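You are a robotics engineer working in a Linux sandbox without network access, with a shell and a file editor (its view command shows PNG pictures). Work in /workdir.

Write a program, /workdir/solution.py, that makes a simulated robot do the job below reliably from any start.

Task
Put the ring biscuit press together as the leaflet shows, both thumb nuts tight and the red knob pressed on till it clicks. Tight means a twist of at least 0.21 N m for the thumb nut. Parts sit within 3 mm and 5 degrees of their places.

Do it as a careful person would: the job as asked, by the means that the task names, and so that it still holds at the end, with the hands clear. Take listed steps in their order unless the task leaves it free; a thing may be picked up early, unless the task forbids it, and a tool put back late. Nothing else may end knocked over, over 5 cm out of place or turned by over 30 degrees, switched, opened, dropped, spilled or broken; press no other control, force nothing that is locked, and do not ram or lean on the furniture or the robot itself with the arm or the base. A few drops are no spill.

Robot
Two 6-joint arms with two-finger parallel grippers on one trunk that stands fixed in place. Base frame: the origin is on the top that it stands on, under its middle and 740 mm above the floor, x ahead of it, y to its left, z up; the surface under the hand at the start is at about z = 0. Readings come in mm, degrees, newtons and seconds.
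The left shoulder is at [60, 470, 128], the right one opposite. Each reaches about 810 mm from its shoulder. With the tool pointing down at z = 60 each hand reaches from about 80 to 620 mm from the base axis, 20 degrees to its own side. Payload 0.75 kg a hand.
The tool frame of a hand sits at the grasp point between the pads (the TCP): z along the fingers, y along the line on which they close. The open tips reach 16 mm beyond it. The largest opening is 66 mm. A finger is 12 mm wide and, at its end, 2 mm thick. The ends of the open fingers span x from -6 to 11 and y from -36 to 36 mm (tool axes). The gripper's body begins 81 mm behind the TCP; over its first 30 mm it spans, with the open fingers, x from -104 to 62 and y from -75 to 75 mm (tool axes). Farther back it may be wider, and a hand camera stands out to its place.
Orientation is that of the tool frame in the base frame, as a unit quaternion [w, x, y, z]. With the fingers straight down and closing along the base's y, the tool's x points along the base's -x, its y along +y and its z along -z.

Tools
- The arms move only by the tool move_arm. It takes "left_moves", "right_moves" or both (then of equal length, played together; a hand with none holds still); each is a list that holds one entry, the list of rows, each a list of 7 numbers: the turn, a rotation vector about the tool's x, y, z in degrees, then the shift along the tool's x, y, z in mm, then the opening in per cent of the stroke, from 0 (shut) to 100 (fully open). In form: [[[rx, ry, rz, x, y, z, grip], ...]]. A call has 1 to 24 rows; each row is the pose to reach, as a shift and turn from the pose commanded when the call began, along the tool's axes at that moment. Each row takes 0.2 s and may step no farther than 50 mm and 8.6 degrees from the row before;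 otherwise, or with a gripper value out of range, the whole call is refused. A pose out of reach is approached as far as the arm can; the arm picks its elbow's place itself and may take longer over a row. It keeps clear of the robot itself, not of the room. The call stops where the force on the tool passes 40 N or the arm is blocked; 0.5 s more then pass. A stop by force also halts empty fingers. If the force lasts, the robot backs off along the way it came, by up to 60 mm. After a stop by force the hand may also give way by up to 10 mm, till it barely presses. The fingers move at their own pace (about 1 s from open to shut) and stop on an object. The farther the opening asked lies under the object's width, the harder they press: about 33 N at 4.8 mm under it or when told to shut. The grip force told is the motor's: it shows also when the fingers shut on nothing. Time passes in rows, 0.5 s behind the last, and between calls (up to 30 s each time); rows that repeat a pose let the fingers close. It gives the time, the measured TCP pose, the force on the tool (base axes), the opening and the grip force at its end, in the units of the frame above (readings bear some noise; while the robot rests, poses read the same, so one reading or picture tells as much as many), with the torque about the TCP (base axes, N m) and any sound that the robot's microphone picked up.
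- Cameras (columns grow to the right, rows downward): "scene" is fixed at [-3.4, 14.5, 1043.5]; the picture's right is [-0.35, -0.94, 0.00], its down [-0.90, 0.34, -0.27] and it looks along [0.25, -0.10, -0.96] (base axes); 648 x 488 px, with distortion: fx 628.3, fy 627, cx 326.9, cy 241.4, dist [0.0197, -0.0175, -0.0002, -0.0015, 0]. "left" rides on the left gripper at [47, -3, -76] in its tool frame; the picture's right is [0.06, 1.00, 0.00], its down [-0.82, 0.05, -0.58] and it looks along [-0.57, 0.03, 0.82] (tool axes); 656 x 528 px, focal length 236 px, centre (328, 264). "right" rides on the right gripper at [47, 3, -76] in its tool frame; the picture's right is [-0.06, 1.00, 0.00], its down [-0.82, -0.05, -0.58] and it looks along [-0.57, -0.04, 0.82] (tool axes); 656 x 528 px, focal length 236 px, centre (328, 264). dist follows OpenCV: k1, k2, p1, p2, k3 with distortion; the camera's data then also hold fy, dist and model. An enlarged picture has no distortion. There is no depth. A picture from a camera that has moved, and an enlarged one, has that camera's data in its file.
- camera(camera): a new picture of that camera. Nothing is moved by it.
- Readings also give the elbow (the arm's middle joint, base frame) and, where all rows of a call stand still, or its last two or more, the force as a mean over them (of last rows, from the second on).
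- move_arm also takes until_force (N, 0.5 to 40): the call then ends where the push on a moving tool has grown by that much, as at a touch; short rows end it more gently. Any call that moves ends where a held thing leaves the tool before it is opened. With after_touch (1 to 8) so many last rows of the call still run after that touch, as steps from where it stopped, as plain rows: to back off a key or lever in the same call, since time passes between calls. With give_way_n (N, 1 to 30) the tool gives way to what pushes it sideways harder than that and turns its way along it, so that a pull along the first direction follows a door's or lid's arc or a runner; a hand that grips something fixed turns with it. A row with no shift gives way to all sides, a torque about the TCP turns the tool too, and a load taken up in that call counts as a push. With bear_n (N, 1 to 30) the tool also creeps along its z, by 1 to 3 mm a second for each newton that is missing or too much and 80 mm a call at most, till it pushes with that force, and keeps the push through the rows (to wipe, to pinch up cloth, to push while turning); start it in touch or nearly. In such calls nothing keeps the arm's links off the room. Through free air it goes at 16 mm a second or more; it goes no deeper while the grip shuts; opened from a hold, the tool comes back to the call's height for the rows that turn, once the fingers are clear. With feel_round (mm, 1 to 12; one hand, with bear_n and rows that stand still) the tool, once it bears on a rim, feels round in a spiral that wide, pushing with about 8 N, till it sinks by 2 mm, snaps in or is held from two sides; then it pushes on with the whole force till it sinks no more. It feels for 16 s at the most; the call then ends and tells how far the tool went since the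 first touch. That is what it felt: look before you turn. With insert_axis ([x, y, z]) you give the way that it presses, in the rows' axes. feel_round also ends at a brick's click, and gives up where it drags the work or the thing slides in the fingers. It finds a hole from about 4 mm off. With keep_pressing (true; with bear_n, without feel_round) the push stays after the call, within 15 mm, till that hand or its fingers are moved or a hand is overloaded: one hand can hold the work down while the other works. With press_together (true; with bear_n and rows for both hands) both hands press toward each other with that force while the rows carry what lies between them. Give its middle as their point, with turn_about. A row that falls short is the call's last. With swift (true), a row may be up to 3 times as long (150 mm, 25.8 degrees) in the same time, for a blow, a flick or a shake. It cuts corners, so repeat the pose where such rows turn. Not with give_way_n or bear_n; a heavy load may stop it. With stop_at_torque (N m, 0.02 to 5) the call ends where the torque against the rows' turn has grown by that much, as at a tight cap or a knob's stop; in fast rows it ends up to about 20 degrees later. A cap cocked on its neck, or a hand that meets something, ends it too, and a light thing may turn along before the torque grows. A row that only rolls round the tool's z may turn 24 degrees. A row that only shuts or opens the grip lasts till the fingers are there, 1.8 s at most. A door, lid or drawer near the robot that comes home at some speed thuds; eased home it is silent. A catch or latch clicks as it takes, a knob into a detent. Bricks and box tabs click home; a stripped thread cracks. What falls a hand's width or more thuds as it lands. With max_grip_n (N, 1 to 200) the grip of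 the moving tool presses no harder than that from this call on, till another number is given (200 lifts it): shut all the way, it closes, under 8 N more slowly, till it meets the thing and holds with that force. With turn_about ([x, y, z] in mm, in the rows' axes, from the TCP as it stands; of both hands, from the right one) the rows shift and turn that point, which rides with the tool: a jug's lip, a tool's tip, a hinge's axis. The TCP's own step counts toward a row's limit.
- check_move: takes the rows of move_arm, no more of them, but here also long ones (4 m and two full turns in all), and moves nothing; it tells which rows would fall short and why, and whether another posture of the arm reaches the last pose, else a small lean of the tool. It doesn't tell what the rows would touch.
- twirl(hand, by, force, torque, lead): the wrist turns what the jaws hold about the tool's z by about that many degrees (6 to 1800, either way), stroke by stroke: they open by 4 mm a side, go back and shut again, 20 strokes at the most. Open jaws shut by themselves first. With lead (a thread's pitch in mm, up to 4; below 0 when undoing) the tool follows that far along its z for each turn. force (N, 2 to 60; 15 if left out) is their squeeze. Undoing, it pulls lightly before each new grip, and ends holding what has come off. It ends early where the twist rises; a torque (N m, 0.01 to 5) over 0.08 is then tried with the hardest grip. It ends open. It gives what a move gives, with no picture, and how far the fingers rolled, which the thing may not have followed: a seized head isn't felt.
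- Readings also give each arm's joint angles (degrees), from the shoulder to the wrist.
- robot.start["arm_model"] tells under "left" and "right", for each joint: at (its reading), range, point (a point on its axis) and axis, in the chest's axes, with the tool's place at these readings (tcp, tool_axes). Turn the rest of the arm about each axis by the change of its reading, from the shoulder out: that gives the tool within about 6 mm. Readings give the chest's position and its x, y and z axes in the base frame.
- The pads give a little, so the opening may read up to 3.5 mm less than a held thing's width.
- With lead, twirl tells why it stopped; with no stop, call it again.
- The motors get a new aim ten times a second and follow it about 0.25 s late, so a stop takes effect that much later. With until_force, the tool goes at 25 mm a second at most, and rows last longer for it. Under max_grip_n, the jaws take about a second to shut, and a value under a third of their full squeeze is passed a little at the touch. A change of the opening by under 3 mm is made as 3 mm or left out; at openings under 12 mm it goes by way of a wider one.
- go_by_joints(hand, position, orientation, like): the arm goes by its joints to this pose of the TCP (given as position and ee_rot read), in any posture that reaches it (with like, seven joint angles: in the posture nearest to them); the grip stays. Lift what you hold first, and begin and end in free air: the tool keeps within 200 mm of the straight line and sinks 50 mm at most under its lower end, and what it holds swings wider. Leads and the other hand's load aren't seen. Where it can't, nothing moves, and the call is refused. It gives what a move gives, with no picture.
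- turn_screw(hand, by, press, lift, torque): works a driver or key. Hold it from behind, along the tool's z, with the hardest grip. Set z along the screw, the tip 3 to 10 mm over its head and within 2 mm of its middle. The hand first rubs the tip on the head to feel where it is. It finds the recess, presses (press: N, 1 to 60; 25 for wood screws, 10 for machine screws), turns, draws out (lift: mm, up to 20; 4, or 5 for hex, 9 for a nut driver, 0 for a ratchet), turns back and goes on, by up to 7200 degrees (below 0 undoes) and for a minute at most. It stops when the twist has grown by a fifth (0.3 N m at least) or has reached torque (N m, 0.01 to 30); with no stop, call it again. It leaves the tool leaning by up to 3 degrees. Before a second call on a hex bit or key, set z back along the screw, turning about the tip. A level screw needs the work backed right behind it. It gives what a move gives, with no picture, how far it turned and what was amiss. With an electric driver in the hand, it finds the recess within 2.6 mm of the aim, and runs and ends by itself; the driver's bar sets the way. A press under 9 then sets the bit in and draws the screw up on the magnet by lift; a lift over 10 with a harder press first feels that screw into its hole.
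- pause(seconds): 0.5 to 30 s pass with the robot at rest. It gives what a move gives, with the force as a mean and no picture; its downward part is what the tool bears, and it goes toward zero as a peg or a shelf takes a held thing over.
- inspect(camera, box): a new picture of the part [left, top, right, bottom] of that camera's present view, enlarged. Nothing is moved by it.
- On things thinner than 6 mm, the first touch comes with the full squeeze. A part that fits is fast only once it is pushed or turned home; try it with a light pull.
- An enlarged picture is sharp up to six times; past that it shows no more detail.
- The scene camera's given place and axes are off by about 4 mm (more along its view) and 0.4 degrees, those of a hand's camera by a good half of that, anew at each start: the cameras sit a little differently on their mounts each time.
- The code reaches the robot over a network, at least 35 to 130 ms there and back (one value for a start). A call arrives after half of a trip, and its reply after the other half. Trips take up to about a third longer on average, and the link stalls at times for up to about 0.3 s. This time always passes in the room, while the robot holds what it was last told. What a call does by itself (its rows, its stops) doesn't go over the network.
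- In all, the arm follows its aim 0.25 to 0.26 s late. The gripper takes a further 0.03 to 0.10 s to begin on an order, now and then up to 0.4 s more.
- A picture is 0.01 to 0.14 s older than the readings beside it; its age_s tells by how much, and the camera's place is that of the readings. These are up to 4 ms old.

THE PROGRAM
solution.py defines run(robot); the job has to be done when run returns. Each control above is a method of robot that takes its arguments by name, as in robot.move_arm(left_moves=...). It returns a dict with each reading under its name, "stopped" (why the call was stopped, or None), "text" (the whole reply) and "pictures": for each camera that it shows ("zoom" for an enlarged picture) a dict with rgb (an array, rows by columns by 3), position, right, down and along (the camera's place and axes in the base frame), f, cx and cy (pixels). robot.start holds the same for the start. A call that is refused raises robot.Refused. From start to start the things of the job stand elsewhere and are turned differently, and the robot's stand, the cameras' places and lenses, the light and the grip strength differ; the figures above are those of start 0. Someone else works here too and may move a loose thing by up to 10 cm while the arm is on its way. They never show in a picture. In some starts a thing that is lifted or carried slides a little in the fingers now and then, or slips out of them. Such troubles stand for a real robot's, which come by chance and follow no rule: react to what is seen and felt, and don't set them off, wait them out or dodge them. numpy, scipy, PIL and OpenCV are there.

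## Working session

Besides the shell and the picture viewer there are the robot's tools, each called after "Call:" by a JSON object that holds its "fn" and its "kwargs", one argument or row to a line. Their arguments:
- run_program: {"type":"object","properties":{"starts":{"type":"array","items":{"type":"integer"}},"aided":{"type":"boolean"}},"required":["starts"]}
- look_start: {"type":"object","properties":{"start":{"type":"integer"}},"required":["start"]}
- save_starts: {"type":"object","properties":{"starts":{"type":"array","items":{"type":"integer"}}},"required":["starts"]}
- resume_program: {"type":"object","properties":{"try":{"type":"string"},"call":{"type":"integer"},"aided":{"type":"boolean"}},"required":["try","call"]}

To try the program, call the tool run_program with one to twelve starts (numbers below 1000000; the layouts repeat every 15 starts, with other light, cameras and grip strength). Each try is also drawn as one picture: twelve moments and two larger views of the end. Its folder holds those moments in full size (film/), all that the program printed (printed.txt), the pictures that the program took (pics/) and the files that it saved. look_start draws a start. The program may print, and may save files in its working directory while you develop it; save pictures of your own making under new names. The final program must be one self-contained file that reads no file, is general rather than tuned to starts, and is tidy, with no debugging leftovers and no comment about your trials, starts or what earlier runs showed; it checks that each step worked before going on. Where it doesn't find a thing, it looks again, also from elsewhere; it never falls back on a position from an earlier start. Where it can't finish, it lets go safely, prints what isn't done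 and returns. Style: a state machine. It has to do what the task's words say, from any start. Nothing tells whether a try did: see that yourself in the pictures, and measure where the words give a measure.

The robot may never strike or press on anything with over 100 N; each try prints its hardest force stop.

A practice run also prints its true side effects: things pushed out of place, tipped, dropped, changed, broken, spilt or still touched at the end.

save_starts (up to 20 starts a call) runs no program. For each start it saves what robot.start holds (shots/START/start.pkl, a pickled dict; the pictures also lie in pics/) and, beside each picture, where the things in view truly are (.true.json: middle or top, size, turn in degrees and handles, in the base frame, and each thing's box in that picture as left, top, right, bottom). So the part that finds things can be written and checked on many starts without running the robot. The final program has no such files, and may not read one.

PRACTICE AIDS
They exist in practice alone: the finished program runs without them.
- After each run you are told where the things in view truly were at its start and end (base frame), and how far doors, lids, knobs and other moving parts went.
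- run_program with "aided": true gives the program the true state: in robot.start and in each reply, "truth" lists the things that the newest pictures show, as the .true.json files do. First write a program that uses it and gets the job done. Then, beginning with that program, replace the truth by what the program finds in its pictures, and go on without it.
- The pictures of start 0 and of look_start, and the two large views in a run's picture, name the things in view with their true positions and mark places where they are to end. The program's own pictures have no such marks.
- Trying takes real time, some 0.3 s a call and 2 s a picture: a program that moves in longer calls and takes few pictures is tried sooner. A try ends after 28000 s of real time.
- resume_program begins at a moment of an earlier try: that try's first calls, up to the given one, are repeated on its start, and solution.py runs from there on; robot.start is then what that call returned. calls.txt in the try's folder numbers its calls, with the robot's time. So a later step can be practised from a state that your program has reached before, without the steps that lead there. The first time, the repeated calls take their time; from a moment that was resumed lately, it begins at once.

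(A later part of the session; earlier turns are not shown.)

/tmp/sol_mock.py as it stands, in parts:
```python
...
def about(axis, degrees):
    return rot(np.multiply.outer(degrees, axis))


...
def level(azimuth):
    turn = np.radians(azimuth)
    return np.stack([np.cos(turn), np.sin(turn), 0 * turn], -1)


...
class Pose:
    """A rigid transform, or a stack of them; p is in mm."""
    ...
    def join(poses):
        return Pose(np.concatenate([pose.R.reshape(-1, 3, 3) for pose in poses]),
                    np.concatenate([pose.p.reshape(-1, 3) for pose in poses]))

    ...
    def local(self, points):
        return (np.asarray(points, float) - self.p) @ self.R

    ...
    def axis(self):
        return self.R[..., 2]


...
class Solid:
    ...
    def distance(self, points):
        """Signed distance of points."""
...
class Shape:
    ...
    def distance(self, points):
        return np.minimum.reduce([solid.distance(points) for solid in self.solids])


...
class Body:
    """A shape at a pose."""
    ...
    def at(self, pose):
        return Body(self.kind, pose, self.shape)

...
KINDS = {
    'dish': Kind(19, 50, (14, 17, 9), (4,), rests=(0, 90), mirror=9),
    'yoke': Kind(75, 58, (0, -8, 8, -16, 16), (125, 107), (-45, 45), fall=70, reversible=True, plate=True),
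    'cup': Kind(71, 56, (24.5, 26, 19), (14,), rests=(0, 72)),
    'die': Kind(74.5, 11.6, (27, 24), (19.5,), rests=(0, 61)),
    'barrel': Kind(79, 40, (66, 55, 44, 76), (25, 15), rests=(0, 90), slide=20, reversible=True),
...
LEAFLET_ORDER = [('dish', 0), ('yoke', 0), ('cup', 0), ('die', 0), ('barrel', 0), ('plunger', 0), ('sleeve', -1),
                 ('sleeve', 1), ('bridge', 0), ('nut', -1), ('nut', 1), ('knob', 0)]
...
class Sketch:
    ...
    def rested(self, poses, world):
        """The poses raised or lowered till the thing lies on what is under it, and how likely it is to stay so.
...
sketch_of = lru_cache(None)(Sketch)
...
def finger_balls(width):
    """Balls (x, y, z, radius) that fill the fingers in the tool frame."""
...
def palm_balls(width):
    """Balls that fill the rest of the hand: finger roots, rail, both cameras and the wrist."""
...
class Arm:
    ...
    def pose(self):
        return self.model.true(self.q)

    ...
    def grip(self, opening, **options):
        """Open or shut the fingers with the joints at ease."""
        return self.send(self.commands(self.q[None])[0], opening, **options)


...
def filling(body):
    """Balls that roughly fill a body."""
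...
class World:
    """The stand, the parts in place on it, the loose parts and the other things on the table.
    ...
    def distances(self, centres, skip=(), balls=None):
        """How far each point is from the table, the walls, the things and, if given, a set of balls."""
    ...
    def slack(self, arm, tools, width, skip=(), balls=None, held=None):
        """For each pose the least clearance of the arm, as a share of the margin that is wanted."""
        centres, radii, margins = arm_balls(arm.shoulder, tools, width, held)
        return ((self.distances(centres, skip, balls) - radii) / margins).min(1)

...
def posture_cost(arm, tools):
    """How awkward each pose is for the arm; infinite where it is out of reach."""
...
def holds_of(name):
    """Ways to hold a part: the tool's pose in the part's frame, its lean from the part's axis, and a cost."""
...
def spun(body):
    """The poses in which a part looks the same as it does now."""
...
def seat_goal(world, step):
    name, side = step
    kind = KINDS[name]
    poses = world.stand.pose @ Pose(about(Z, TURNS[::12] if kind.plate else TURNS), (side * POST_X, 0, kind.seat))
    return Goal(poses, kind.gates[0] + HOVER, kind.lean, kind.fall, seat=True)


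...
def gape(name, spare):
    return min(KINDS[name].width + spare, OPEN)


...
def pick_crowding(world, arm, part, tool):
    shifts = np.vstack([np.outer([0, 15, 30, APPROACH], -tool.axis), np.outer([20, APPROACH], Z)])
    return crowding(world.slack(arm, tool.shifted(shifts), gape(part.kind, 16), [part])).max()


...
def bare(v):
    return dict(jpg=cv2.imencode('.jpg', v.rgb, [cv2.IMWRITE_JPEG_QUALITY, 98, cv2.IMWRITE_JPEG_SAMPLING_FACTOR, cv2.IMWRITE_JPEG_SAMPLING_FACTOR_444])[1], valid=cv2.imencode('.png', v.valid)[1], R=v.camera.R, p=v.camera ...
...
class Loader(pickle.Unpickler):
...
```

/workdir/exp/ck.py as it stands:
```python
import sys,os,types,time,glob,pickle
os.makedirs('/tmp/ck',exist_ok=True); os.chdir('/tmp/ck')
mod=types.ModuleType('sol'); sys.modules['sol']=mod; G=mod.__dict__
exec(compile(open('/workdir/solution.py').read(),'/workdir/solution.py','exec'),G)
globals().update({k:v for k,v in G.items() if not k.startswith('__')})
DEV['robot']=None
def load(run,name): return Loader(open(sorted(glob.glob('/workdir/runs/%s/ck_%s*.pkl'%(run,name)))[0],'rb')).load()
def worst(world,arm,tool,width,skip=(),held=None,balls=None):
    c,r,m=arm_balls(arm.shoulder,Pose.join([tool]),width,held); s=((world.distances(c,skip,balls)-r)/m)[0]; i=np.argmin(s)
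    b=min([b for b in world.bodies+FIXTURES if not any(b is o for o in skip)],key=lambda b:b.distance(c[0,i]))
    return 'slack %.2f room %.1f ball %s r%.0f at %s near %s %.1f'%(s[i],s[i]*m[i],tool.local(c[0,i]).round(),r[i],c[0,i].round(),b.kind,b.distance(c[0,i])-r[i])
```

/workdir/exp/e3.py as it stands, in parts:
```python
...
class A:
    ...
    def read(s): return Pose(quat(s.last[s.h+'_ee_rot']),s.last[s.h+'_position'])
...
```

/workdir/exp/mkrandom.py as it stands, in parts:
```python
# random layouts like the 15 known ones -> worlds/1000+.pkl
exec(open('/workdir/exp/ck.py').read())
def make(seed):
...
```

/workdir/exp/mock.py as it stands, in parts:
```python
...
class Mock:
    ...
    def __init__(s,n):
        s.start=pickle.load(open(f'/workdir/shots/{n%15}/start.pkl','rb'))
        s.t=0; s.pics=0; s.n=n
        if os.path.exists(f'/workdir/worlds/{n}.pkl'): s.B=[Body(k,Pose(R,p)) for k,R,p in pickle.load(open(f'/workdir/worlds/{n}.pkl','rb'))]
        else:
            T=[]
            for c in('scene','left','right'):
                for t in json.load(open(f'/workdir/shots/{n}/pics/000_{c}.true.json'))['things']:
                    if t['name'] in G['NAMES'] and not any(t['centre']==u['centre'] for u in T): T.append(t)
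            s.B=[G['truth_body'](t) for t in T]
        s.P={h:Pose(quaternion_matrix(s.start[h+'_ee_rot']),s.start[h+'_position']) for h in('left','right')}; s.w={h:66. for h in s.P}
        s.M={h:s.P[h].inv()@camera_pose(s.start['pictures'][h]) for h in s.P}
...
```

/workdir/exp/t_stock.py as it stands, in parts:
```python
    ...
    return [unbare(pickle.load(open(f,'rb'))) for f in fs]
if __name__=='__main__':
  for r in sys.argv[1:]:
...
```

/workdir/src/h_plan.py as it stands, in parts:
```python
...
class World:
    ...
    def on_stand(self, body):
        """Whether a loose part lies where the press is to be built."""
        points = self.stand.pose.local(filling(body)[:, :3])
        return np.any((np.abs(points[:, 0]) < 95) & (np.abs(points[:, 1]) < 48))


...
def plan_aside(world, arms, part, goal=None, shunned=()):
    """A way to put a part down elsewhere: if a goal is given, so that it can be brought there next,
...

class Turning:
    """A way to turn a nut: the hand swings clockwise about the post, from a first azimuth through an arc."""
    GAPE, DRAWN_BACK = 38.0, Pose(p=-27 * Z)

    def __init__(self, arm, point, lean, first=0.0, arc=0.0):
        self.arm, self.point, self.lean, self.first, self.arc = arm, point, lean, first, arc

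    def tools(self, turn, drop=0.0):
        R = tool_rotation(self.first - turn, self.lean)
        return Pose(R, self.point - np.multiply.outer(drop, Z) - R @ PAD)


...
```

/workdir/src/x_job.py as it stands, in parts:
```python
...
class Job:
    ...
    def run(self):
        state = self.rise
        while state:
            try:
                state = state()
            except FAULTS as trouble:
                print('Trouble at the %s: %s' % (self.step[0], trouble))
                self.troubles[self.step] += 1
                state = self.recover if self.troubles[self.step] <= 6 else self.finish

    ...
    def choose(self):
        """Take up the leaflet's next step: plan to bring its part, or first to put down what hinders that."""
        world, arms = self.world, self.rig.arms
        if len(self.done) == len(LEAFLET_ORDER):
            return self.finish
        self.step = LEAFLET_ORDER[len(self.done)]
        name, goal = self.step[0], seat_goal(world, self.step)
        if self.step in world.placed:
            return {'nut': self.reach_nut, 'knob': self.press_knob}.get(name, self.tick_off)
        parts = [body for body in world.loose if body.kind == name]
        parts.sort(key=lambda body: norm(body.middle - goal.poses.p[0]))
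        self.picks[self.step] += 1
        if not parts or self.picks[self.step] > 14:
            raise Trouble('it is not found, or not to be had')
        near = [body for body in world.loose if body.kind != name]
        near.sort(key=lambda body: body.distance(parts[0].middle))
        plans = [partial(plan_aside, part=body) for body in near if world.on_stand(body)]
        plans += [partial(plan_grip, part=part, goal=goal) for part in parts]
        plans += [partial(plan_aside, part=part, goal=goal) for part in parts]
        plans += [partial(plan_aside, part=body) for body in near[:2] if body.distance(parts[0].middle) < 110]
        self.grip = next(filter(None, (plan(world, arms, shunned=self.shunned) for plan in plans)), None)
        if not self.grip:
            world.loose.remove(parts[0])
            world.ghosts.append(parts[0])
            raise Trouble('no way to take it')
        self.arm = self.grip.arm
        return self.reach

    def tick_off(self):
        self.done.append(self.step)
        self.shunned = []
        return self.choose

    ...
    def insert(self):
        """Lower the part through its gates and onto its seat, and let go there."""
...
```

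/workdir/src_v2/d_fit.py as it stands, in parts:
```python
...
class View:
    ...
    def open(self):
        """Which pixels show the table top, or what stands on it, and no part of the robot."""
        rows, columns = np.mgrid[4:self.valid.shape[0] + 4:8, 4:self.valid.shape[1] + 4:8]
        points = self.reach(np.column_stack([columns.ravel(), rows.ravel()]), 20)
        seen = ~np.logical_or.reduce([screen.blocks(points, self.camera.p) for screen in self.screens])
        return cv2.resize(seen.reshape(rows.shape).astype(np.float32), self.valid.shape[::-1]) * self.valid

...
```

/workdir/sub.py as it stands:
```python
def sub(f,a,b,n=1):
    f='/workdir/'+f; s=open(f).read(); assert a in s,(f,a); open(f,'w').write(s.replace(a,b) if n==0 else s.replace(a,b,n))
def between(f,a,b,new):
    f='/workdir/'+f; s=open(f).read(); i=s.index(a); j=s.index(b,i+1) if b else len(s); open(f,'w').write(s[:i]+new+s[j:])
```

```bash
cd /workdir; export OMP_NUM_THREADS=1 OPENBLAS_NUM_THREADS=1; cp /tmp/mocka/ck_317_choose.pkl /tmp/nut1000.pkl; pkill -f "mock.py 1000"; (MOCKS=/tmp/sol_mock.py MOCKD=a nohup python exp/mock.py $(seq 1002 1029) > /tmp/mock_a.txt 2>&1 &); cat src/b_shapes.py | sed -n 1,140p; sed -n 57,80p src/e_kin.py; cat src/i_rig.py | sed -n 1,116p
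```

```text
# ---------------------------------------------------------------- shapes

def slab(start, step, low, high):
    """Where rays start + t * step lie between two bounds, as an interval of t."""
    step = np.where(np.abs(step) < 1e-9, 1e-9, step)
    a, b = (low - start) / step, (high - start) / step
    return np.minimum(a, b), np.maximum(a, b)


def disc(start, step, centre, radius):
    """Where rays lie within a circle of the xy plane, as an interval of t."""
    ox, oy = start[:, 0] - centre[0], start[:, 1] - centre[1]
    a = step[:, 0] ** 2 + step[:, 1] ** 2 + 1e-12
    b = (ox * step[:, 0] + oy * step[:, 1]) / a
    square = b * b - (ox * ox + oy * oy - radius * radius) / a
    root = np.sqrt(np.maximum(square, 0))
    return np.where(square > 0, -b - root, np.inf), np.where(square > 0, -b + root, -np.inf)


def line_points(a, b, out, spacing):
    count = max(int(norm(b - a) / spacing), 1)
    points = a + np.outer((np.arange(count) + 0.5) / count, b - a)
    return points, np.tile(unit(b - a), (count, 1)), np.tile(out, (count, 1))


class Solid:
    """An upright prism: a disc (size is its radius) or a rectangle (size: half sides), with round holes."""

    def __init__(self, size, low, high, centre=(0, 0), holes=()):
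        self.size, self.low, self.high = size, low, high
        self.centre, self.holes = np.array(centre, float), holes
        self.round = np.isscalar(size)

    def rims(self, spare):
        """Points round both ends, so much outside."""
        ring = level(np.arange(16) * 22.5)[:, :2] if self.round else np.array([(1, 1), (1, -1), (-1, -1), (-1, 1)])
        return np.array([(*(self.centre + (self.size + spare) * way), z) for way in ring
                         for z in (self.low - spare, self.high + spare)])

    def blocks(self, start, step):
        near, far = slab(start[:, 2], step[:, 2], self.low, self.high)
        spans = [disc(start, step, self.centre, self.size)] if self.round else [
            slab(start[:, i] - self.centre[i], step[:, i], -self.size[i], self.size[i]) for i in (0, 1)]
        for a, b in spans + [(0.0, 1.0)]:
            near, far = np.maximum(near, a), np.minimum(far, b)
        hit = near < far
        for centre, radius in self.holes:
            a, b = disc(start, step, centre, radius)
            hit &= ~((a <= near) & (b >= far))
        return hit

    def distance(self, points):
        """Signed distance of points."""
        aside = points[..., :2] - self.centre
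        up = np.maximum(self.low - points[..., 2], points[..., 2] - self.high)
        if self.round:
            sides = [np.hypot(aside[..., 0], aside[..., 1]) - self.size, up]
        else:
            sides = [np.abs(aside[..., 0]) - self.size[0], np.abs(aside[..., 1]) - self.size[1], up]
        for centre, radius in self.holes:
            sides[0] = np.maximum(sides[0], radius - norm(points[..., :2] - centre))
        return np.sqrt(sum(np.maximum(s, 0) ** 2 for s in sides)) + np.minimum(np.maximum.reduce(sides), 0)


class Shape:
    """The solids of a thing and the edges that it shows in a picture."""

    def __init__(self):
        self.solids, self.rings, self.walls, self.lines, self.fillets = [], [], [], [], []
        self.low, self.high = np.full(3, np.inf), np.full(3, -np.inf)

    def add(self, solid):
        self.solids.append(solid)
        self.low = np.minimum(self.low, [*(solid.centre - solid.size), solid.low])
        self.high = np.maximum(self.high, [*(solid.centre + solid.size), solid.high])

    def turned(self, profile, centre=(0, 0), smooth=()):
        """Add a turned body. The (radius, z) profile runs out along the bottom, up the outside and back in.
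        The corners listed in smooth show only where they are the outline."""
        points = np.array(profile, float)
        for i, point in enumerate(points):
            before, after = points[i - 1], points[(i + 1) % len(points)]
            normals = [unit([d[1], -d[0]]) for d in (point - before, after - point)]
            if point[0] > 0:
                self.rings.append((centre, point, normals, i in smooth))
            if normals[1][0] > 0.05:
                self.walls.append((centre, point, after, normals[1]))
        heights = np.unique(points[:, 1])
        for low, high in zip(heights, heights[1:]):
            radii = sorted(min(np.interp([low, high], *np.array(sorted([a[::-1], b[::-1]], key=tuple)).T))
                           for a, b in zip(points, np.roll(points, -1, 0))
                           if min(a[1], b[1]) <= low and max(a[1], b[1]) >= high)
            holes = [(centre, radii[0])] if radii[0] > 0 else []
            self.add(Solid(radii[-1], low, high, centre, holes))
        return self

    def plate(self, length, width, height, holes=(), fillet=0.0, feet=0.0):
        """Add a plate that stands on z = 0; holes are (x, radius) along its middle line."""
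        half, middle = np.array([length, width, height - feet]) / 2, Z * (height + feet) / 2
        for along in range(3):
            i, j = [k for k in range(3) if k != along]
            for a, b in ((1, 1), (1, -1), (-1, 1), (-1, -1)):
                first, second, reach = np.eye(3)[i] * a, np.eye(3)[j] * b, np.eye(3)[along] * (half - fillet)
                at = middle + (first + second) * (half - fillet)
                (self.fillets if fillet else self.lines).append((at - reach, at + reach, first, second, fillet))
        for x, radius in holes:
            for z, face in ((0, -1), (height, 1)):
                self.rings.append(((x, 0), np.array([radius, z]), [np.array([-1, 0]), np.array([0, face])], False))
        shave = 0.3 * fillet
        self.add(Solid(half[:2] - shave, 0, height - shave, holes=[((x, 0), r) for x, r in holes]))
        return self

    def edges(self, eye, spacing):
        """Points on the edges that face an eye, with their tangents and the directions out of the solid."""
        found = []
        for centre, (radius, z), normals, smooth in self.rings:
            count = max(int(2 * np.pi * radius / spacing), 10)
            turn = (np.arange(count) + 0.5) * 2 * np.pi / count
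            radial = np.stack([np.cos(turn), np.sin(turn), 0 * turn], 1)
            points = radial * radius + [centre[0], centre[1], z]
            faces = [radial * n[0] + Z * n[1] for n in normals]
            front = [np.sum(face * (eye - points), 1) > 0 for face in faces]
            keep = front[0] ^ front[1] if smooth else front[0] | front[1]
            tangents = np.stack([-radial[:, 1], radial[:, 0], 0 * turn], 1)
            found.append((points[keep], tangents[keep], unit(faces[0] + faces[1])[keep]))
        for centre, a, b, normal in self.walls:
            to_eye = eye - [centre[0], centre[1], a[1]]
            cosine = (a[0] - to_eye[2] * normal[1] / normal[0]) / max(np.hypot(*to_eye[:2]), 1e-6)
            if abs(cosine) < 1:
                for side in (1, -1):
                    radial = level(heading(to_eye) + side * np.degrees(np.arccos(cosine)))
                    ends = [radial * r + [centre[0], centre[1], z] for r, z in (a, b)]
                    found.append(line_points(*ends, radial * normal[0] + Z * normal[1], spacing))
        for a, b, first, second, _ in self.lines:
            if max(first @ (eye - a), second @ (eye - a)) > 0:
                found.append(line_points(a, b, unit(first + second), spacing))
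        for a, b, first, second, radius in self.fillets:
            u, v = first @ (eye - a), second @ (eye - a)
            if u * v < 0:
                out = unit(first * abs(v) + second * abs(u))
def finger_balls(width):
    """Balls (x, y, z, radius) that fill the fingers in the tool frame."""
    balls = []
    for z in (15, 11, 6, 0, -8, -18, -30, -44):
        x0, x1, y0, y1 = (np.interp(z, FINGER[::-1, 0], column) for column in FINGER[::-1, 1:].T)
        radius = (y1 - y0) / 2
        balls += [(x, side * (width / 2 + y0 + radius), z, radius) for side in (1, -1)
                  for x in np.linspace(x0 + 0.7 * radius, x1 - 0.7 * radius, 4)]
    return np.array(balls)


@lru_cache(None)
def palm_balls(width):
    """Balls that fill the rest of the hand: finger roots, rail, both cameras and the wrist."""
    balls = [(x, side * (width / 2 + 18), z, 13) for side in (1, -1) for x, z in ((-17, -54), (17, -54), (0, -70))]
    balls += [(x, y, -93, 14) for x in (-10, 10) for y in np.linspace(-65, 65, 9)]
    balls += [(x, y, -102, 5) for x in (-29, 29) for y in np.linspace(-70, 70, 11)]
    balls += [(52, 0, -85, 13), (33, 0, -90, 8), (-30, 0, -97, 9), (-48, 0, -132, 14)]
    balls += [(x, y, z, 15) for x, z in ((-91, -117), (-70, -129)) for y in (-10, 10)]
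    balls += [(-8, 0, -125, 30), (0, 0, -160, 38), (0, 0, -200, 45)]
    return np.array(balls, float)


# ---------------------------------------------------------------- the robot and its cameras

class Balls:
    """Hides what lies behind a set of balls."""

    def __init__(self, centres, radii):
        self.centres, self.radii = centres, radii

    def blocks(self, points, eye):
        rays, offsets = points - eye, self.centres - eye
        along = unit(rays) @ offsets.T
        aside = np.sum(offsets ** 2, 1) - along ** 2
        return np.any((aside < self.radii ** 2) & (along > 0) & (along < norm(rays)[:, None]), 1)


def plain_view(picture, camera):
    return View(picture['rgb'], camera, picture['f'], (picture['cx'] - 0.5, picture['cy'] - 0.5))


def pieced(tiles):
    """One view from several enlarged parts of a camera's picture."""
    if len(tiles) == 1:
        return tiles[0]
    f, sizes = tiles[0].f, [np.array(tile.valid.shape[::-1]) for tile in tiles]
    centre = np.max([tile.centre * f / tile.f for tile in tiles], 0)
    ends = [(size - tile.centre) * f / tile.f + centre for tile, size in zip(tiles, sizes)]
    size = tuple(np.max(ends, 0).astype(int))
    rgb, valid = np.zeros(size[::-1] + (3,), np.uint8), np.zeros(size[::-1], np.uint8)
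    for tile in tiles:
        warp = np.column_stack([np.eye(2) * f / tile.f, centre - tile.centre * f / tile.f])
        cv2.warpAffine(tile.rgb, warp, size, rgb, cv2.INTER_CUBIC, cv2.BORDER_TRANSPARENT)
        cv2.warpAffine(tile.valid, warp, size, valid, cv2.INTER_NEAREST, cv2.BORDER_TRANSPARENT)
    return View(rgb, tiles[0].camera, f, centre, valid=valid)


class Rig:
    """Both arms and the three cameras."""

    def __init__(self, robot):
        self.robot, self.firsts = robot, robot.start['pictures']
        self.arms = [Arm(self, side, robot.start) for side in SHOULDERS]
        self.scene_camera, self.sounds = camera_pose(self.firsts['scene']), ''
        for arm in self.arms:
            self.find_mount(arm)

    def other(self, arm):
        return self.arms[arm is self.arms[0]]

    def call(self, name, **arguments):
        try:
            reply = getattr(self.robot, name)(**arguments)
        except self.robot.Refused as refusal:
            raise Trouble('%s was refused: %s' % (name, refusal))
        if name != 'inspect':
            self.sounds += str(reply.get('heard') or '')
            for arm in self.arms:
                arm.note(reply)
        return reply

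    def find_mount(self, arm):
        """Correct the place of a hand's camera by where it sees the fingers."""
        view = plain_view(self.firsts[arm.side], arm.told_mount)
        fingers = [Body('finger', Pose(), finger(side, arm.width)) for side in (1, -1)]
        fits = [locate([view], fingers, (), within(shift, 0.3), PAD) for shift in (3, 5, 7)]
        fit = max(fits, key=lambda fit: fit.worth)
        if fit.score > 0.4:
            arm.mount = fit.motion.inv() @ arm.told_mount

    def camera(self, arm):
        return arm.pose @ arm.mount if arm else self.scene_camera

    def screens(self, viewer):
        """The parts of the arms that may hide something from a camera."""
        found = [body for body in FIXTURES if body.distance(self.camera(viewer).p) > 60]
        for arm in self.arms:
            own = arm is viewer
            found += [Body('finger', arm.pose, finger(side, arm.width, 1.0 if own else 2.5)) for side in (1, -1)]
            centres, radii, _ = arm_balls(arm.shoulder, Pose.join([arm.pose]), arm.width)
            first = -12 if own else len(finger_balls(0))
            found.append(Balls(np.vstack([centres[0, first:], arm.shoulder]), np.append(radii[first:] + 8, 95)))
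        return found

    def snap(self, arm, points=None, margin=0.0, grain=np.inf):
        """A picture from a hand's camera, or from the scene's for no arm, enlarged so that it just shows points.
        It is pieced together from several if one would have more than grain mm to the pixel."""
        name = arm.side if arm else 'scene'
        whole = plain_view(self.firsts[name], self.camera(arm))
        size = np.array(whole.valid.shape[::-1], float)
        low, high, share = np.zeros(2), size, 1.0
        if points is not None:
            around = (np.reshape(points, (-1, 1, 3)) + margin * np.vstack([np.eye(3), -np.eye(3)])).reshape(-1, 3)
            pixels = np.clip(whole.project(around), 0, size)
            low, high = pixels.min(0), pixels.max(0)
            share = min(((high - low) / size).max(), grain / whole.scale(around.mean(0)))
        span = size * np.clip(share, 1 / 6, 1)
        counts = np.maximum(np.ceil((high - low) / span - 0.1), 1)
        extent = np.minimum(span * (0.98 * counts + 0.02), size)
        first = np.clip((low + high - extent) / 2, 0, size - extent)
        steps = [np.linspace(*ends) for ends in zip(first, first + extent - span, counts.astype(int))]
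        tiles = [self.call('inspect', camera=name, box=[float(x) for x in (u, v, u + span[0], v + span[1])])
                 ['pictures']['zoom'] for u in steps[0] for v in steps[1]]
        if arm:
            arm.note_camera(camera_pose(tiles[0]))
        view = pieced([plain_view(tile, self.camera(arm)) for tile in tiles])
        view.screens = self.screens(arm)
        return view

    def overview(self):
        """The table from the scene's camera."""
        return self.snap(None, box((20, 620), (-540, 520), (0, 60)), grain=0.75)


def corners(body):
    return body.pose(box(*zip(body.shape.low, body.shape.high)))
```

```bash
cd /workdir; export OMP_NUM_THREADS=1 OPENBLAS_NUM_THREADS=1; cat > exp/t_dropped.py <<'E'
# share of places round the half-built press where a dropped part cannot be gripped at all
exec(open('/workdir/exp/ck.py').read())
j=Loader(open('/tmp/nut1000.pkl','rb')).load(); arms=j.rig.arms
def world_at(step,n):
    w=World(); B=[Body(k,Pose(R,p)) for k,R,p in pickle.load(open(f'/workdir/worlds/{n}.pkl','rb'))]
    w.stand=[b for b in B if b.kind=='stand'][0]; w.others=[b for b in B if b.kind in('board','leaflet')]
    for s in LEAFLET_ORDER[:LEAFLET_ORDER.index(step)]: w.placed[s]=Body(s[0],seat_goal(w,s).poses[0])
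    return w
def any_pick(w,part):
    kind,poses=KINDS[part.kind],spun(part); bare,palm,fingers=part.at(Pose()),palm_balls(kind.width),finger_balls(kind.width+3); P=[]
    for hold,lean,cost in holds_of(part.kind):
        if np.min(bare.distance(hold(palm[:,:3]))-palm[:,3])<5 or np.min(bare.distance(hold(fingers[:,:3]))-fingers[:,3])<0: continue
        p=poses@hold; p=p[p.axis[:,2]<-0.2]
        if len(p): P.append(p)
    P=Pose.join(P); fb=finger_balls(gape(part.kind,16))[:8*4]
    P=P[((w.distances(P(fb[:,:3]),[part])-fb[:,3]).min(1)>0.3)]
    for arm in arms if len(P) else ():
        Q=P[np.isfinite(posture_cost(arm,P))]
        if not len(Q): continue
        s=w.slack(arm,Q,gape(part.kind,16),[part])
        for i in np.argsort(-s)[:25]:
            if s[i]>0.3 and np.isfinite(pick_crowding(w,arm,part,Q[i])): return True
    return False
def sample(step,tilt,r):
    k=step[0]
    while True:
        w=world_at(step,r.integers(15)); b=Body(k,Pose()); R=about(Z,r.uniform(0,360))@about(Y,tilt)
        p=w.stand.pose.p+level(r.uniform(0,360))*r.uniform(40,170)
        P,odds=sketch_of(k).rested(Pose.join([Pose(R,p-R@b.centre*(1,1,0))]),w); b.pose=P[0]
        if odds[0]>0.85 and all(o.distance(filling(b)[:,:3]).min()>filling(b)[:,3].min()-0.5 and o.distance(b.pose(sketch_of(k).rims)).min()>-0.6 for o in w.bodies): w.loose=[b]; return w,b
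if __name__=='__main__':
  r=np.random.default_rng(0)
  for step,tilts in((('cup',0),(0,72,180)),(('die',0),(0,61)),(('barrel',0),(90,)),(('plunger',0),(96,)),(('sleeve',1),(90,)),(('bridge',0),(0,)),(('nut',1),(0,90,180,25)),(('knob',0),(0,98,175))):
    for tilt in tilts:
        bad=[]; N=16
        for i in range(N):
            w,b=sample(step,tilt,r)
            if not any_pick(w,b): bad.append(tuple(np.abs(w.stand.pose.local(b.middle)).astype(int).tolist()))
        print(step[0],tilt,len(bad),'of',N,bad,flush=True)
E
timeout 560 python exp/t_dropped.py;  grep -v "A nut is\|put together" /tmp/mock_a.txt /tmp/mock_b.txt | tail -22
```

```text
cup 0 1 of 16 [(29, 82, 11)]
cup 72 1 of 16 [(56, 45, 43)]
cup 180 16 of 16 [(19, 144, 11), (6, 94, 11), (68, 112, 11), (129, 62, 11), (19, 148, 11), (52, 87, 11), (22, 93, 11), (16, 144, 11), (43, 108, 11), (38, 95, 11), (12, 86, 11), (132, 80, 11), (59, 95, 11), (126, 41, 11), (55, 159, 11), (60, 115, 11)]
die 0 0 of 16 []
die 61 2 of 16 [(44, 24, 42), (53, 37, 42)]
barrel 90 0 of 16 []
plunger 96 1 of 16 [(18, 41, 29)]
sleeve 90 3 of 16 [(35, 74, 8), (38, 32, 26), (115, 10, 8)]
bridge 0 5 of 16 [(50, 41, 23), (82, 34, 24), (61, 37, 24), (47, 34, 24), (10, 53, 29)]
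nut 0 1 of 16 [(69, 69, 8)]
nut 90 4 of 16 [(44, 18, 31), (76, 39, 31), (53, 38, 31), (56, 28, 31)]
nut 180 1 of 16 [(111, 0, 8)]
nut 25 1 of 16 [(44, 156, 10)]
knob 0 0 of 16 []
knob 98 1 of 16 [(80, 34, 39)]
knob 175 2 of 16 [(21, 146, 11), (116, 28, 11)]
/tmp/mock_a.txt:start 1002 sim 680 pics 120 calls 457 cpu 120 done 12
/tmp/mock_b.txt:start 1030 sim 595 pics 105 calls 387 cpu 61 done 12
/tmp/mock_b.txt:start 1031 sim 610 pics 112 calls 404 cpu 134 done 12
/tmp/mock_b.txt:start 1032 sim 604 pics 108 calls 393 cpu 59 done 12
/tmp/mock_b.txt:start 1033 sim 592 pics 105 calls 391 cpu 54 done 12
/tmp/mock_b.txt:start 1034 sim 592 pics 108 calls 383 cpu 56 done 12
/tmp/mock_b.txt:start 1035 sim 597 pics 108 calls 383 cpu 65 done 12
/tmp/mock_b.txt:start 1036 sim 589 pics 108 calls 392 cpu 65 done 12
/tmp/mock_b.txt:start 1037 sim 578 pics 103 calls 373 cpu 48 done 12
/tmp/mock_b.txt:start 1038 sim 601 pics 105 calls 378 cpu 46 done 12
/tmp/mock_b.txt:start 1039 sim 599 pics 105 calls 395 cpu 45 done 12
/tmp/mock_b.txt:start 1040 sim 601 pics 112 calls 393 cpu 77 done 12
/tmp/mock_b.txt:start 1041 sim 578 pics 108 calls 390 cpu 38 done 12
/tmp/mock_b.txt:start 1042 sim 595 pics 108 calls 383 cpu 57 done 12
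/tmp/mock_b.txt:start 1043 sim 629 pics 108 calls 397 cpu 56 done 12
/tmp/mock_b.txt:start 1044 sim 587 pics 105 calls 389 cpu 50 done 12
/tmp/mock_b.txt:start 1045 sim 634 pics 109 calls 412 cpu 81 done 12
/tmp/mock_b.txt:start 1046 sim 614 pics 108 calls 395 cpu 57 done 12
/tmp/mock_b.txt:start 1047 sim 619 pics 108 calls 383 cpu 58 done 12
/tmp/mock_b.txt:start 1048 sim 595 pics 105 calls 377 cpu 77 done 12
/tmp/mock_b.txt:start 1049 sim 588 pics 108 calls 380 cpu 56 done 12
```

```bash
cd /workdir; for d in runs/02[0-9]_* runs/030_*; do t=$(grep -h "Trouble" $d/printed.txt 2>/dev/null | sed 's/Trouble at the //' | sort | uniq -c | sed 's/^ *//' | tr '\n' ';' | cut -c1-330); echo "$(basename $d): $t"; done; cat exp/drop.py
```

```text
020_start12: 1 cup: the right arm: stopped in row 6 (right hand): the held thing left the tool; the commanded pose is now the measured one;1 sleeve: no clear way for the left arm;
020_start14: 1 yoke: no way to take it;
020_start7: 
020_start8: 5 nut: the hand lost its hold on it: None;1 nut: the hand lost its hold on it: stopped in row 7 (right hand): the held thing left the tool; the commanded pose is now the measured one;1 nut: the right arm: stopped in row 8 (right hand): the arm was blocked; the commanded pose is now the measured one;1 yoke: the left arm: stopped 
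021_start30: 
021_start31: 6 cup: it is not found, or not to be had;1 cup: the cup is not where it seemed to be;
021_start32: 6 barrel: it does not go in;1 barrel: it has left the fingers;
021_start33: 
022_start34: 
022_start35: 1 yoke: it has left the fingers;
022_start36: 8 nut: the hand lost its hold on it: None;2 nut: the hand lost its hold on it: stopped in row 7 (left hand): the held thing left the tool; the commanded pose is now the measured one;
022_start39: 
022_start40: 
022_start41: 
022_start43: 1 barrel: no way to take it;3 barrel: the barrel is not where it seemed to be;1 bridge: it has left the fingers;
022_start46: 1 plunger: the plunger did not come up;
023_start38: 1 plunger: the plunger is not seen in the hand;1 plunger: the plunger is not where it seemed to be;
023_start45: 1 nut: the hand lost its hold on it: stopped in row 7 (right hand): the arm was blocked; the commanded pose is now the measured one;
023_start47: 1 knob: the right arm: stopped in row 5 (right hand): the force on the tool passed its limit at 54 N (the readings are from after the stop); the commanded pose is now the measured one;2 sleeve: the sleeve is not where it seemed to be;
023_start48: 
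023_start49: 
023_start51: 
023_start55: 
023_start58: 
024_start60: 
024_start61: 
024_start62: 
024_start63: 
024_start64: 
024_start68: 
024_start70: 
024_start73: 
025_start65: 1 cup: let go on purpose;1 die: let go on purpose;1 knob: let go on purpose;1 nut: let go on purpose;
025_start66: 1 die: let go on purpose;1 knob: let go on purpose;1 nut: let go on purpose;
025_start67: 1 bridge: let go on purpose;1 die: let go on purpose;1 die: no way to take it;2 die: the die is not where it seemed to be;1 knob: let go on purpose;1 nut: let go on purpose;1 yoke: let go on purpose;
025_start69: 1 dish: let go on purpose;1 knob: let go on purpose;1 nut: let go on purpose;1 sleeve: let go on purpose;
025_start71: 1 cup: let go on purpose;1 die: let go on purpose;2 nut: it does not come tight;1 nut: let go on purpose;1 nut: no way to take it;4 nut: the hand lost its hold on it: None;1 yoke: let go on purpose;
025_start72: 1 bridge: the left arm: stopped in row 6 (left hand): the held thing left the tool; the commanded pose is now the measured one;1 nut: let go on purpose;7 nut: no way to take it;1 plunger: let go on purpose;
025_start74: 1 die: let go on purpose;1 knob: let go on purpose;1 nut: let go on purpose;1 plunger: let go on purpose;1 plunger: the plunger is not where it seemed to be;
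025_start75: 1 bridge: let go on purpose;1 knob: let go on purpose;1 nut: let go on purpose;1 nut: the nut did not come up;1 sleeve: it does not go in;
026_start71: 2 nut: no way to take it;4 nut: the fingers did not close on the nut;
027_start71: 
028_start72: 
029_start76: 1 yoke: the left arm: stopped in row 19 (left hand): the held thing left the tool; the commanded pose is now the measured one;
029_start77: 
029_start78: 
029_start79: 
029_start80: 
029_start81: 
029_start82: 
029_start83: 
029_start84: 
029_start85: 
029_start86: 
029_start87: 
030_start100: 1 cup: the right arm: stopped in row 17 (right hand): the held thing left the tool; the commanded pose is now the measured one;1 nut: the nut did not come up;
030_start101: 
030_start88: 
030_start89: 
030_start90: 1 plunger: the fingers did not close on the plunger;
030_start93: 3 yoke: it is not found, or not to be had;4 yoke: no way to take it;
030_start94: 
030_start95: 1 dish: the dish is not where it seemed to be;
030_start96: 1 die: the die is not where it seemed to be;
030_start97: 
030_start98: 1 barrel: the barrel did not come up;1 nut: the left arm: stopped in row 6 (left hand): the held thing left the tool; the commanded pose is now the measured one;
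030_start99: 4 yoke: it is not found, or not to be had;3 yoke: no way to take it;
_drive = Arm.drive
RNG = np.random.default_rng(int(time.time() * 1e6) % 2 ** 31 + os.getpid())
ODDS = dict(dish=.3, yoke=.2, cup=.3, die=.3, barrel=.2, plunger=.2, sleeve=.2, bridge=.4, nut=.7, knob=.7)
TO_DROP = {k for k, p in ODDS.items() if RNG.random() < p}
def drive(self, path):
    if self.held and DEV['state'] == 'carry' and self.held.kind in TO_DROP:
        TO_DROP.remove(self.held.kind)
        self.travel(path[:max(int(len(path) * RNG.uniform(0.05, 0.8)), 2)])
        log('INJECTED DROP', describe(self.load))
        self.grip(min(self.width + 8, OPEN)); self.grip(0)
        raise Trouble('let go on purpose')
    return _drive(self, path)
Arm.drive = drive
```

```bash
cd /workdir; grep -n "TROUBLE\|START\|ASIDE" /tmp/mocka/log.txt | cut -c1-140 | head -40; grep -n "TROUBLE\|START\|ASIDE" /tmp/mockb/log.txt | cut -c1-120 | tail -32; grep "world:" /tmp/mocka/log.txt | tail -1 | cut -c1-900; grep "world:" /tmp/mockb/log.txt | tail -1 | cut -c1-900
```

```text
1:[0 0s 0] START 1002
38:[43 46s 11]   plan yoke [250. 344.  13.] tilt 0 left ASIDE tilt 0 cost 0.0 pad [ 0.   0.  10.3] lean 0 pick q [-34.  -9. 142.  -0.  46.  
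290:[233 304s 57]   plan bridge [364. 283.  14.] tilt 0 left ASIDE tilt 0 cost 0.0 pad [-0.    0.   10.73] lean 8 pick q [-35.  15. 112.   7
426:[345 481s 157]   plan nut [394. 129.   8.] tilt 180 left ASIDE tilt 90 cost 8.0 pad [2.38 0.   4.17] lean 128 pick q [-25.  36.  95. -59
562:[0 680s 179] START 1003
1038:[0 600s 246] START 1004
1:[0 0s 0] START 1030
482:[0 595s 63] START 1031
847:[289 407s 185]   plan nut [274.  88.   8.] tilt 180 left ASIDE tilt 90 cost 11.6 pad [0. 0. 6.] lean 135 pick q [ -5
984:[0 610s 199] START 1032
1470:[0 604s 260] START 1033
1953:[0 592s 315] START 1034
2428:[0 592s 372] START 1035
2898:[0 597s 437] START 1036
3384:[0 589s 503] START 1037
3854:[0 578s 552] START 1038
4325:[0 601s 599] START 1039
4810:[0 599s 644] START 1040
5178:[295 420s 711]   plan nut [443. 298.  14.] tilt 90 left ASIDE tilt 90 cost 2.1 pad [ 0.  0. 12.] lean 98 pick q [-2
5302:[0 601s 722] START 1041
5784:[0 578s 760] START 1042
6257:[0 595s 819] START 1043
6738:[0 629s 876] START 1044
7220:[0 587s 928] START 1045
7662:[364 553s 1026]   plan knob [ 416. -272.   20.] tilt 175 right ASIDE tilt 95 cost 6.0 pad [ 2.6  0.  17.5] lean 120
7724:[0 634s 1042] START 1046
8208:[0 614s 1106] START 1047
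8677:[0 619s 1166] START 1048
9146:[0 595s 1281] START 1049
9617:[0 588s 1369] START 1050
[21 13s 247]   world: stand [357.  11. 100.] tilt 0; sleeve [443. 288.  50.] tilt 0; sleeve [442. 348.  50.] tilt 0; cup [ 286. -239.   20.] tilt 0; dish [ 285. -159.   17.] tilt 0; die [ 286. -309.   23.] tilt 0; bridge [306. 229.  14.] tilt 0; yoke [321. 365.  13.] tilt 0; barrel [ 365. -248.   52.] tilt 0; plunger [ 438. -146.   72.] tilt 0; knob [ 507. -312.   16.] tilt 0; nut [438. 151.   8.] tilt 0; nut [366. 281.  16.] tilt 0; leaflet [627.  20. 132.] tilt 0; board [ 346. -228.    4.] tilt 0; board [368. 272.   4.] tilt 0
[21 12s 1371]   world: stand [354.  78. 100.] tilt 0; sleeve [432. 326.  50.] tilt 0; sleeve [436. 386.  50.] tilt 0; cup [ 299. -191.   20.] tilt 0; dish [ 296. -111.   17.] tilt 0; die [ 302. -261.   23.] tilt 0; bridge [309. 289.  14.] tilt 0; yoke [288. 409.  13.] tilt 0; barrel [ 418. -152.   27.] tilt 90; plunger [ 507. -116.   64.] tilt 0; knob [ 505. -244.   16.] tilt 0; nut [397. 195.  10.] tilt 0; nut [361. 320.  16.] tilt 0; leaflet [627.  70. 132.] tilt 0; board [ 359. -179.    4.] tilt 0; board [356. 316.   4.] tilt 0
```

```bash
cd /workdir; tail -5 /tmp/mocka/log.txt | cut -c1-250; tail -5 /tmp/mockb/log.txt | cut -c1-250; cat /tmp/mock_a.txt | tail -5; ps aux | grep mock.py | head
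```

```text
[50 58s 257] STATE lift ('yoke', 0)
[51 60s 257]    move l 7 to [320.9  364.89  68.74] err [0.01 0.01 0.02] [ 0. -0.  0.] F [0 0 0] w 58.0
[51 60s 257] STATE check_hold ('yoke', 0)
[52 60s 257]   in hand: pad [ 0.01  0.   10.74] axis [ 0.13 -0.   -0.99]
[52 60s 257] STATE carry ('yoke', 0)
[384 573s 1419]    move r 6 to [341.86  53.51 276.7 ] err [ 0.   -0.01 -0.  ] [-0.  0. -0.] F [0 0 0] w 50.0
[384 573s 1419] STATE verify ('knob', 0)
[386 573s 1419]   placed [  0.   0. 222.] tilt 0.0
[386 573s 1419] STATE choose ('knob', 0)
[386 573s 1419] STATE press_knob ('knob', 0)
start 1002 sim 680 pics 120 calls 457 cpu 120 done 12
A nut is tight: the twist was read as 0.30 N m.
A nut is tight: the twist was read as 0.30 N m.
The press is put together.
start 1003 sim 600 pics 105 calls 385 cpu 50 done 12
agent    31793  0.0  0.0   4320  2628 ?        S    00:58   0:00 grep mock.py
```

```bash
cd /workdir; export OMP_NUM_THREADS=1 OPENBLAS_NUM_THREADS=1; cat > /tmp/t.py <<'E'
exec(open('/workdir/exp/ck.py').read())
for n in range(15):
    B=[Body(k,Pose(R,p)) for k,R,p in pickle.load(open(f'/workdir/worlds/{n}.pkl','rb'))]; s=[b for b in B if b.kind=='stand'][0]
    P=[b for b in B if b.kind in KINDS]; d=lambda a,b:a.distance(b.pose(sketch_of(b.kind).rims)).min()
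    near=sorted(P,key=lambda b:d(s,b))[:2]
    pairs=sorted(((min(d(a,b),d(b,a)),a.kind,b.kind) for i,a in enumerate(P) for b in P[:i]))[:3]
    print(n,[(b.kind,int(d(s,b)),np.abs(s.pose.local(b.middle)).astype(int).tolist()) for b in near],[(int(x),a,b) for x,a,b in pairs])
E
python /tmp/t.py; grep -v "A nut is\|put together" /tmp/mock_a.txt /tmp/mock_b.txt | grep -v "done 12"
```

```text
0 [('plunger', 3, [22, 79, 23]), ('nut', 58, [35, 126, 16])] [(24, 'die', 'cup'), (27, 'cup', 'dish'), (30, 'bridge', 'yoke')]
1 [('dish', 52, [156, 98, 16]), ('plunger', 60, [143, 160, 48])] [(24, 'die', 'cup'), (39, 'nut', 'sleeve'), (39, 'cup', 'dish')]
2 [('barrel', 23, [128, 78, 52]), ('nut', 51, [138, 101, 16])] [(24, 'die', 'cup'), (26, 'nut', 'bridge'), (41, 'bridge', 'sleeve')]
3 [('nut', 99, [65, 167, 7]), ('bridge', 105, [72, 238, 13])] [(21, 'nut', 'sleeve'), (22, 'bridge', 'yoke'), (24, 'die', 'cup')]
4 [('nut', 53, [163, 48, 11]), ('dish', 65, [184, 64, 17])] [(23, 'die', 'cup'), (27, 'cup', 'dish'), (29, 'nut', 'sleeve')]
5 [('bridge', 56, [177, 56, 13]), ('nut', 56, [164, 48, 15])] [(14, 'nut', 'bridge'), (19, 'plunger', 'cup'), (24, 'die', 'cup')]
6 [('yoke', 17, [161, 107, 12]), ('nut', 53, [160, 68, 16])] [(17, 'nut', 'bridge'), (27, 'cup', 'dish'), (36, 'knob', 'plunger')]
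7 [('nut', 39, [147, 9, 15]), ('nut', 54, [152, 89, 15])] [(18, 'nut', 'bridge'), (19, 'bridge', 'yoke'), (27, 'cup', 'dish')]
8 [('barrel', 57, [171, 4, 52]), ('nut', 68, [165, 94, 11])] [(16, 'bridge', 'yoke'), (24, 'die', 'cup'), (27, 'cup', 'dish')]
9 [('nut', 40, [124, 98, 16]), ('plunger', 73, [183, 28, 72])] [(24, 'die', 'cup'), (26, 'cup', 'dish'), (28, 'knob', 'die')]
10 [('knob', 41, [112, 113, 15]), ('dish', 44, [161, 71, 16])] [(20, 'nut', 'bridge'), (27, 'cup', 'dish'), (33, 'bridge', 'yoke')]
11 [('yoke', 70, [215, 83, 13]), ('plunger', 71, [182, 38, 72])] [(24, 'nut', 'sleeve'), (27, 'cup', 'dish'), (27, 'bridge', 'yoke')]
12 [('barrel', 25, [139, 29, 51]), ('nut', 53, [160, 38, 15])] [(24, 'die', 'cup'), (27, 'cup', 'dish'), (28, 'nut', 'bridge')]
13 [('barrel', 61, [147, 100, 42]), ('nut', 73, [167, 102, 16])] [(25, 'bridge', 'yoke'), (33, 'bridge', 'sleeve'), (37, 'bridge', 'sleeve')]
14 [('barrel', 29, [143, 53, 52]), ('dish', 61, [180, 60, 17])] [(27, 'cup', 'dish'), (28, 'bridge', 'yoke'), (39, 'nut', 'sleeve')]
```

```bash
cd /workdir; export OMP_NUM_THREADS=1 OPENBLAS_NUM_THREADS=1; rm -rf src_v3; cp -r src src_v3; python - <<'E'
from sub import *
between('src/x_job.py',"        near = [body for body in world.loose if body.kind != name]\n","    def tick_off(self):",'''        plans = [partial(plan_aside, part=body) for body in world.loose if body.kind != name and world.on_stand(body)]
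        plans += [partial(plan, part=part, goal=goal) for plan in (plan_grip, plan_aside) for part in parts]
        plans += [partial(plan_clearing, part=parts[0])]
        self.grip = next(filter(None, (plan(world, arms, shunned=self.shunned) for plan in plans)), None)
        if not self.grip:
            print('No way to take the %s is seen: it is looked for again from close by.' % name)
            world.loose.remove(parts[0])
            world.ghosts.append(parts[0])
            self.stations.insert(0, parts[0].middle)
            return self.search
        self.arm = self.grip.arm
        return self.reach

''')
sub('src/h_plan.py','''class Turning:
''','''def plan_clearing(world, arms, part, shunned=()):
    """A way to put aside one of the loose parts round a part, if it is they that keep the hands from it."""
    loose = world.loose
    near = [body for body in loose if body is not part and body.distance(part.middle) < 110]
    near.sort(key=lambda body: body.distance(part.middle))
    world.loose = [body for body in loose if body not in near]
    hindered = near and plan_aside(world, arms, part)
    world.loose = loose
    return next(filter(None, (plan_aside(world, arms, body, shunned=shunned) for body in near if hindered)), None)


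class Turning:
''')
E
cat sub.py; sed -n '/def choose/,/def reach(/p' src/x_job.py; grep -v "A nut is\|put together" /tmp/mock_a.txt /tmp/mock_b.txt | tail -40 | cut -c11-
```

```text
def sub(f,a,b,n=1):
    f='/workdir/'+f; s=open(f).read(); assert a in s,(f,a); open(f,'w').write(s.replace(a,b) if n==0 else s.replace(a,b,n))
def between(f,a,b,new):
    f='/workdir/'+f; s=open(f).read(); i=s.index(a); j=s.index(b,i+1) if b else len(s); open(f,'w').write(s[:i]+new+s[j:])
    def choose(self):
        """Take up the leaflet's next step: plan to bring its part, or first to put down what hinders that."""
        world, arms = self.world, self.rig.arms
        if len(self.done) == len(LEAFLET_ORDER):
            return self.finish
        self.step = LEAFLET_ORDER[len(self.done)]
        name, goal = self.step[0], seat_goal(world, self.step)
        if self.step in world.placed:
            return {'nut': self.reach_nut, 'knob': self.press_knob}.get(name, self.tick_off)
        parts = [body for body in world.loose if body.kind == name]
        parts.sort(key=lambda body: norm(body.middle - goal.poses.p[0]))
        self.picks[self.step] += 1
        if not parts or self.picks[self.step] > 14:
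            raise Trouble('it is not found, or not to be had')
        plans = [partial(plan_aside, part=body) for body in world.loose if body.kind != name and world.on_stand(body)]
        plans += [partial(plan, part=part, goal=goal) for plan in (plan_grip, plan_aside) for part in parts]
        plans += [partial(plan_clearing, part=parts[0])]
        self.grip = next(filter(None, (plan(world, arms, shunned=self.shunned) for plan in plans)), None)
        if not self.grip:
            print('No way to take the %s is seen: it is looked for again from close by.' % name)
            world.loose.remove(parts[0])
            world.ghosts.append(parts[0])
            self.stations.insert(0, parts[0].middle)
            return self.search
        self.arm = self.grip.arm
        return self.reach

    def tick_off(self):
        self.done.append(self.step)
        self.shunned = []
        return self.choose

    def reach(self):
a.txt:start 1002 sim 680 pics 120 calls 457 cpu 120 done 12
a.txt:start 1003 sim 600 pics 105 calls 385 cpu 50 done 12
a.txt:start 1004 sim 648 pics 116 calls 438 cpu 54 done 12
b.txt:start 1030 sim 595 pics 105 calls 387 cpu 61 done 12
b.txt:start 1031 sim 610 pics 112 calls 404 cpu 134 done 12
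b.txt:start 1032 sim 604 pics 108 calls 393 cpu 59 done 12
b.txt:start 1033 sim 592 pics 105 calls 391 cpu 54 done 12
b.txt:start 1034 sim 592 pics 108 calls 383 cpu 56 done 12
b.txt:start 1035 sim 597 pics 108 calls 383 cpu 65 done 12
b.txt:start 1036 sim 589 pics 108 calls 392 cpu 65 done 12
b.txt:start 1037 sim 578 pics 103 calls 373 cpu 48 done 12
b.txt:start 1038 sim 601 pics 105 calls 378 cpu 46 done 12
b.txt:start 1039 sim 599 pics 105 calls 395 cpu 45 done 12
b.txt:start 1040 sim 601 pics 112 calls 393 cpu 77 done 12
b.txt:start 1041 sim 578 pics 108 calls 390 cpu 38 done 12
b.txt:start 1042 sim 595 pics 108 calls 383 cpu 57 done 12
b.txt:start 1043 sim 629 pics 108 calls 397 cpu 56 done 12
b.txt:start 1044 sim 587 pics 105 calls 389 cpu 50 done 12
b.txt:start 1045 sim 634 pics 109 calls 412 cpu 81 done 12
b.txt:start 1046 sim 614 pics 108 calls 395 cpu 57 done 12
b.txt:start 1047 sim 619 pics 108 calls 383 cpu 58 done 12
b.txt:start 1048 sim 595 pics 105 calls 377 cpu 77 done 12
b.txt:start 1049 sim 588 pics 108 calls 380 cpu 56 done 12
b.txt:start 1050 sim 590 pics 108 calls 394 cpu 42 done 12
b.txt:start 1051 sim 591 pics 108 calls 381 cpu 53 done 12
```

```bash
cd /workdir; sleep 570; grep -v "A nut is\|put together" /tmp/mock_a.txt /tmp/mock_b.txt | cut -c11- | grep -v " 10[34]. sim.*done 12"
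```

```text
a.txt:start 1002 sim 680 pics 120 calls 457 cpu 120 done 12
a.txt:start 1003 sim 600 pics 105 calls 385 cpu 50 done 12
a.txt:start 1004 sim 648 pics 116 calls 438 cpu 54 done 12
a.txt:start 1005 sim 585 pics 108 calls 393 cpu 44 done 12
a.txt:start 1006 sim 610 pics 112 calls 408 cpu 119 done 12
a.txt:start 1007 sim 602 pics 103 calls 392 cpu 62 done 12
a.txt:start 1008 sim 641 pics 109 calls 415 cpu 75 done 12
a.txt:start 1009 sim 587 pics 105 calls 378 cpu 62 done 12
a.txt:Trouble at the dish: no clear way for the right arm
a.txt:Trouble at the dish: no clear way for the right arm
a.txt:Trouble at the dish: no clear way for the right arm
a.txt:Trouble at the dish: no clear way for the right arm
a.txt:Trouble at the dish: no clear way for the right arm
a.txt:Trouble at the dish: no clear way for the right arm
a.txt:Trouble at the dish: no clear way for the right arm
a.txt:Not done: dish, yoke, cup, die, barrel, plunger, sleeve, sleeve, bridge, nut, nut, knob.
a.txt:start 1010 sim 38 pics 20 calls 34 cpu 110 done 0
a.txt:start 1011 sim 584 pics 108 calls 379 cpu 65 done 12
b.txt:start 1050 sim 590 pics 108 calls 394 cpu 42 done 12
b.txt:start 1051 sim 591 pics 108 calls 381 cpu 53 done 12
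b.txt:start 1052 sim 598 pics 103 calls 389 cpu 46 done 12
b.txt:Trouble at the plunger: no way to take it
b.txt:start 1053 sim 562 pics 116 calls 384 cpu 139 done 12
b.txt:start 1054 sim 618 pics 109 calls 395 cpu 100 done 12
b.txt:start 1055 sim 599 pics 108 calls 394 cpu 65 done 12
b.txt:start 1056 sim 638 pics 112 calls 400 cpu 110 done 12
b.txt:start 1057 sim 599 pics 108 calls 381 cpu 65 done 12
```

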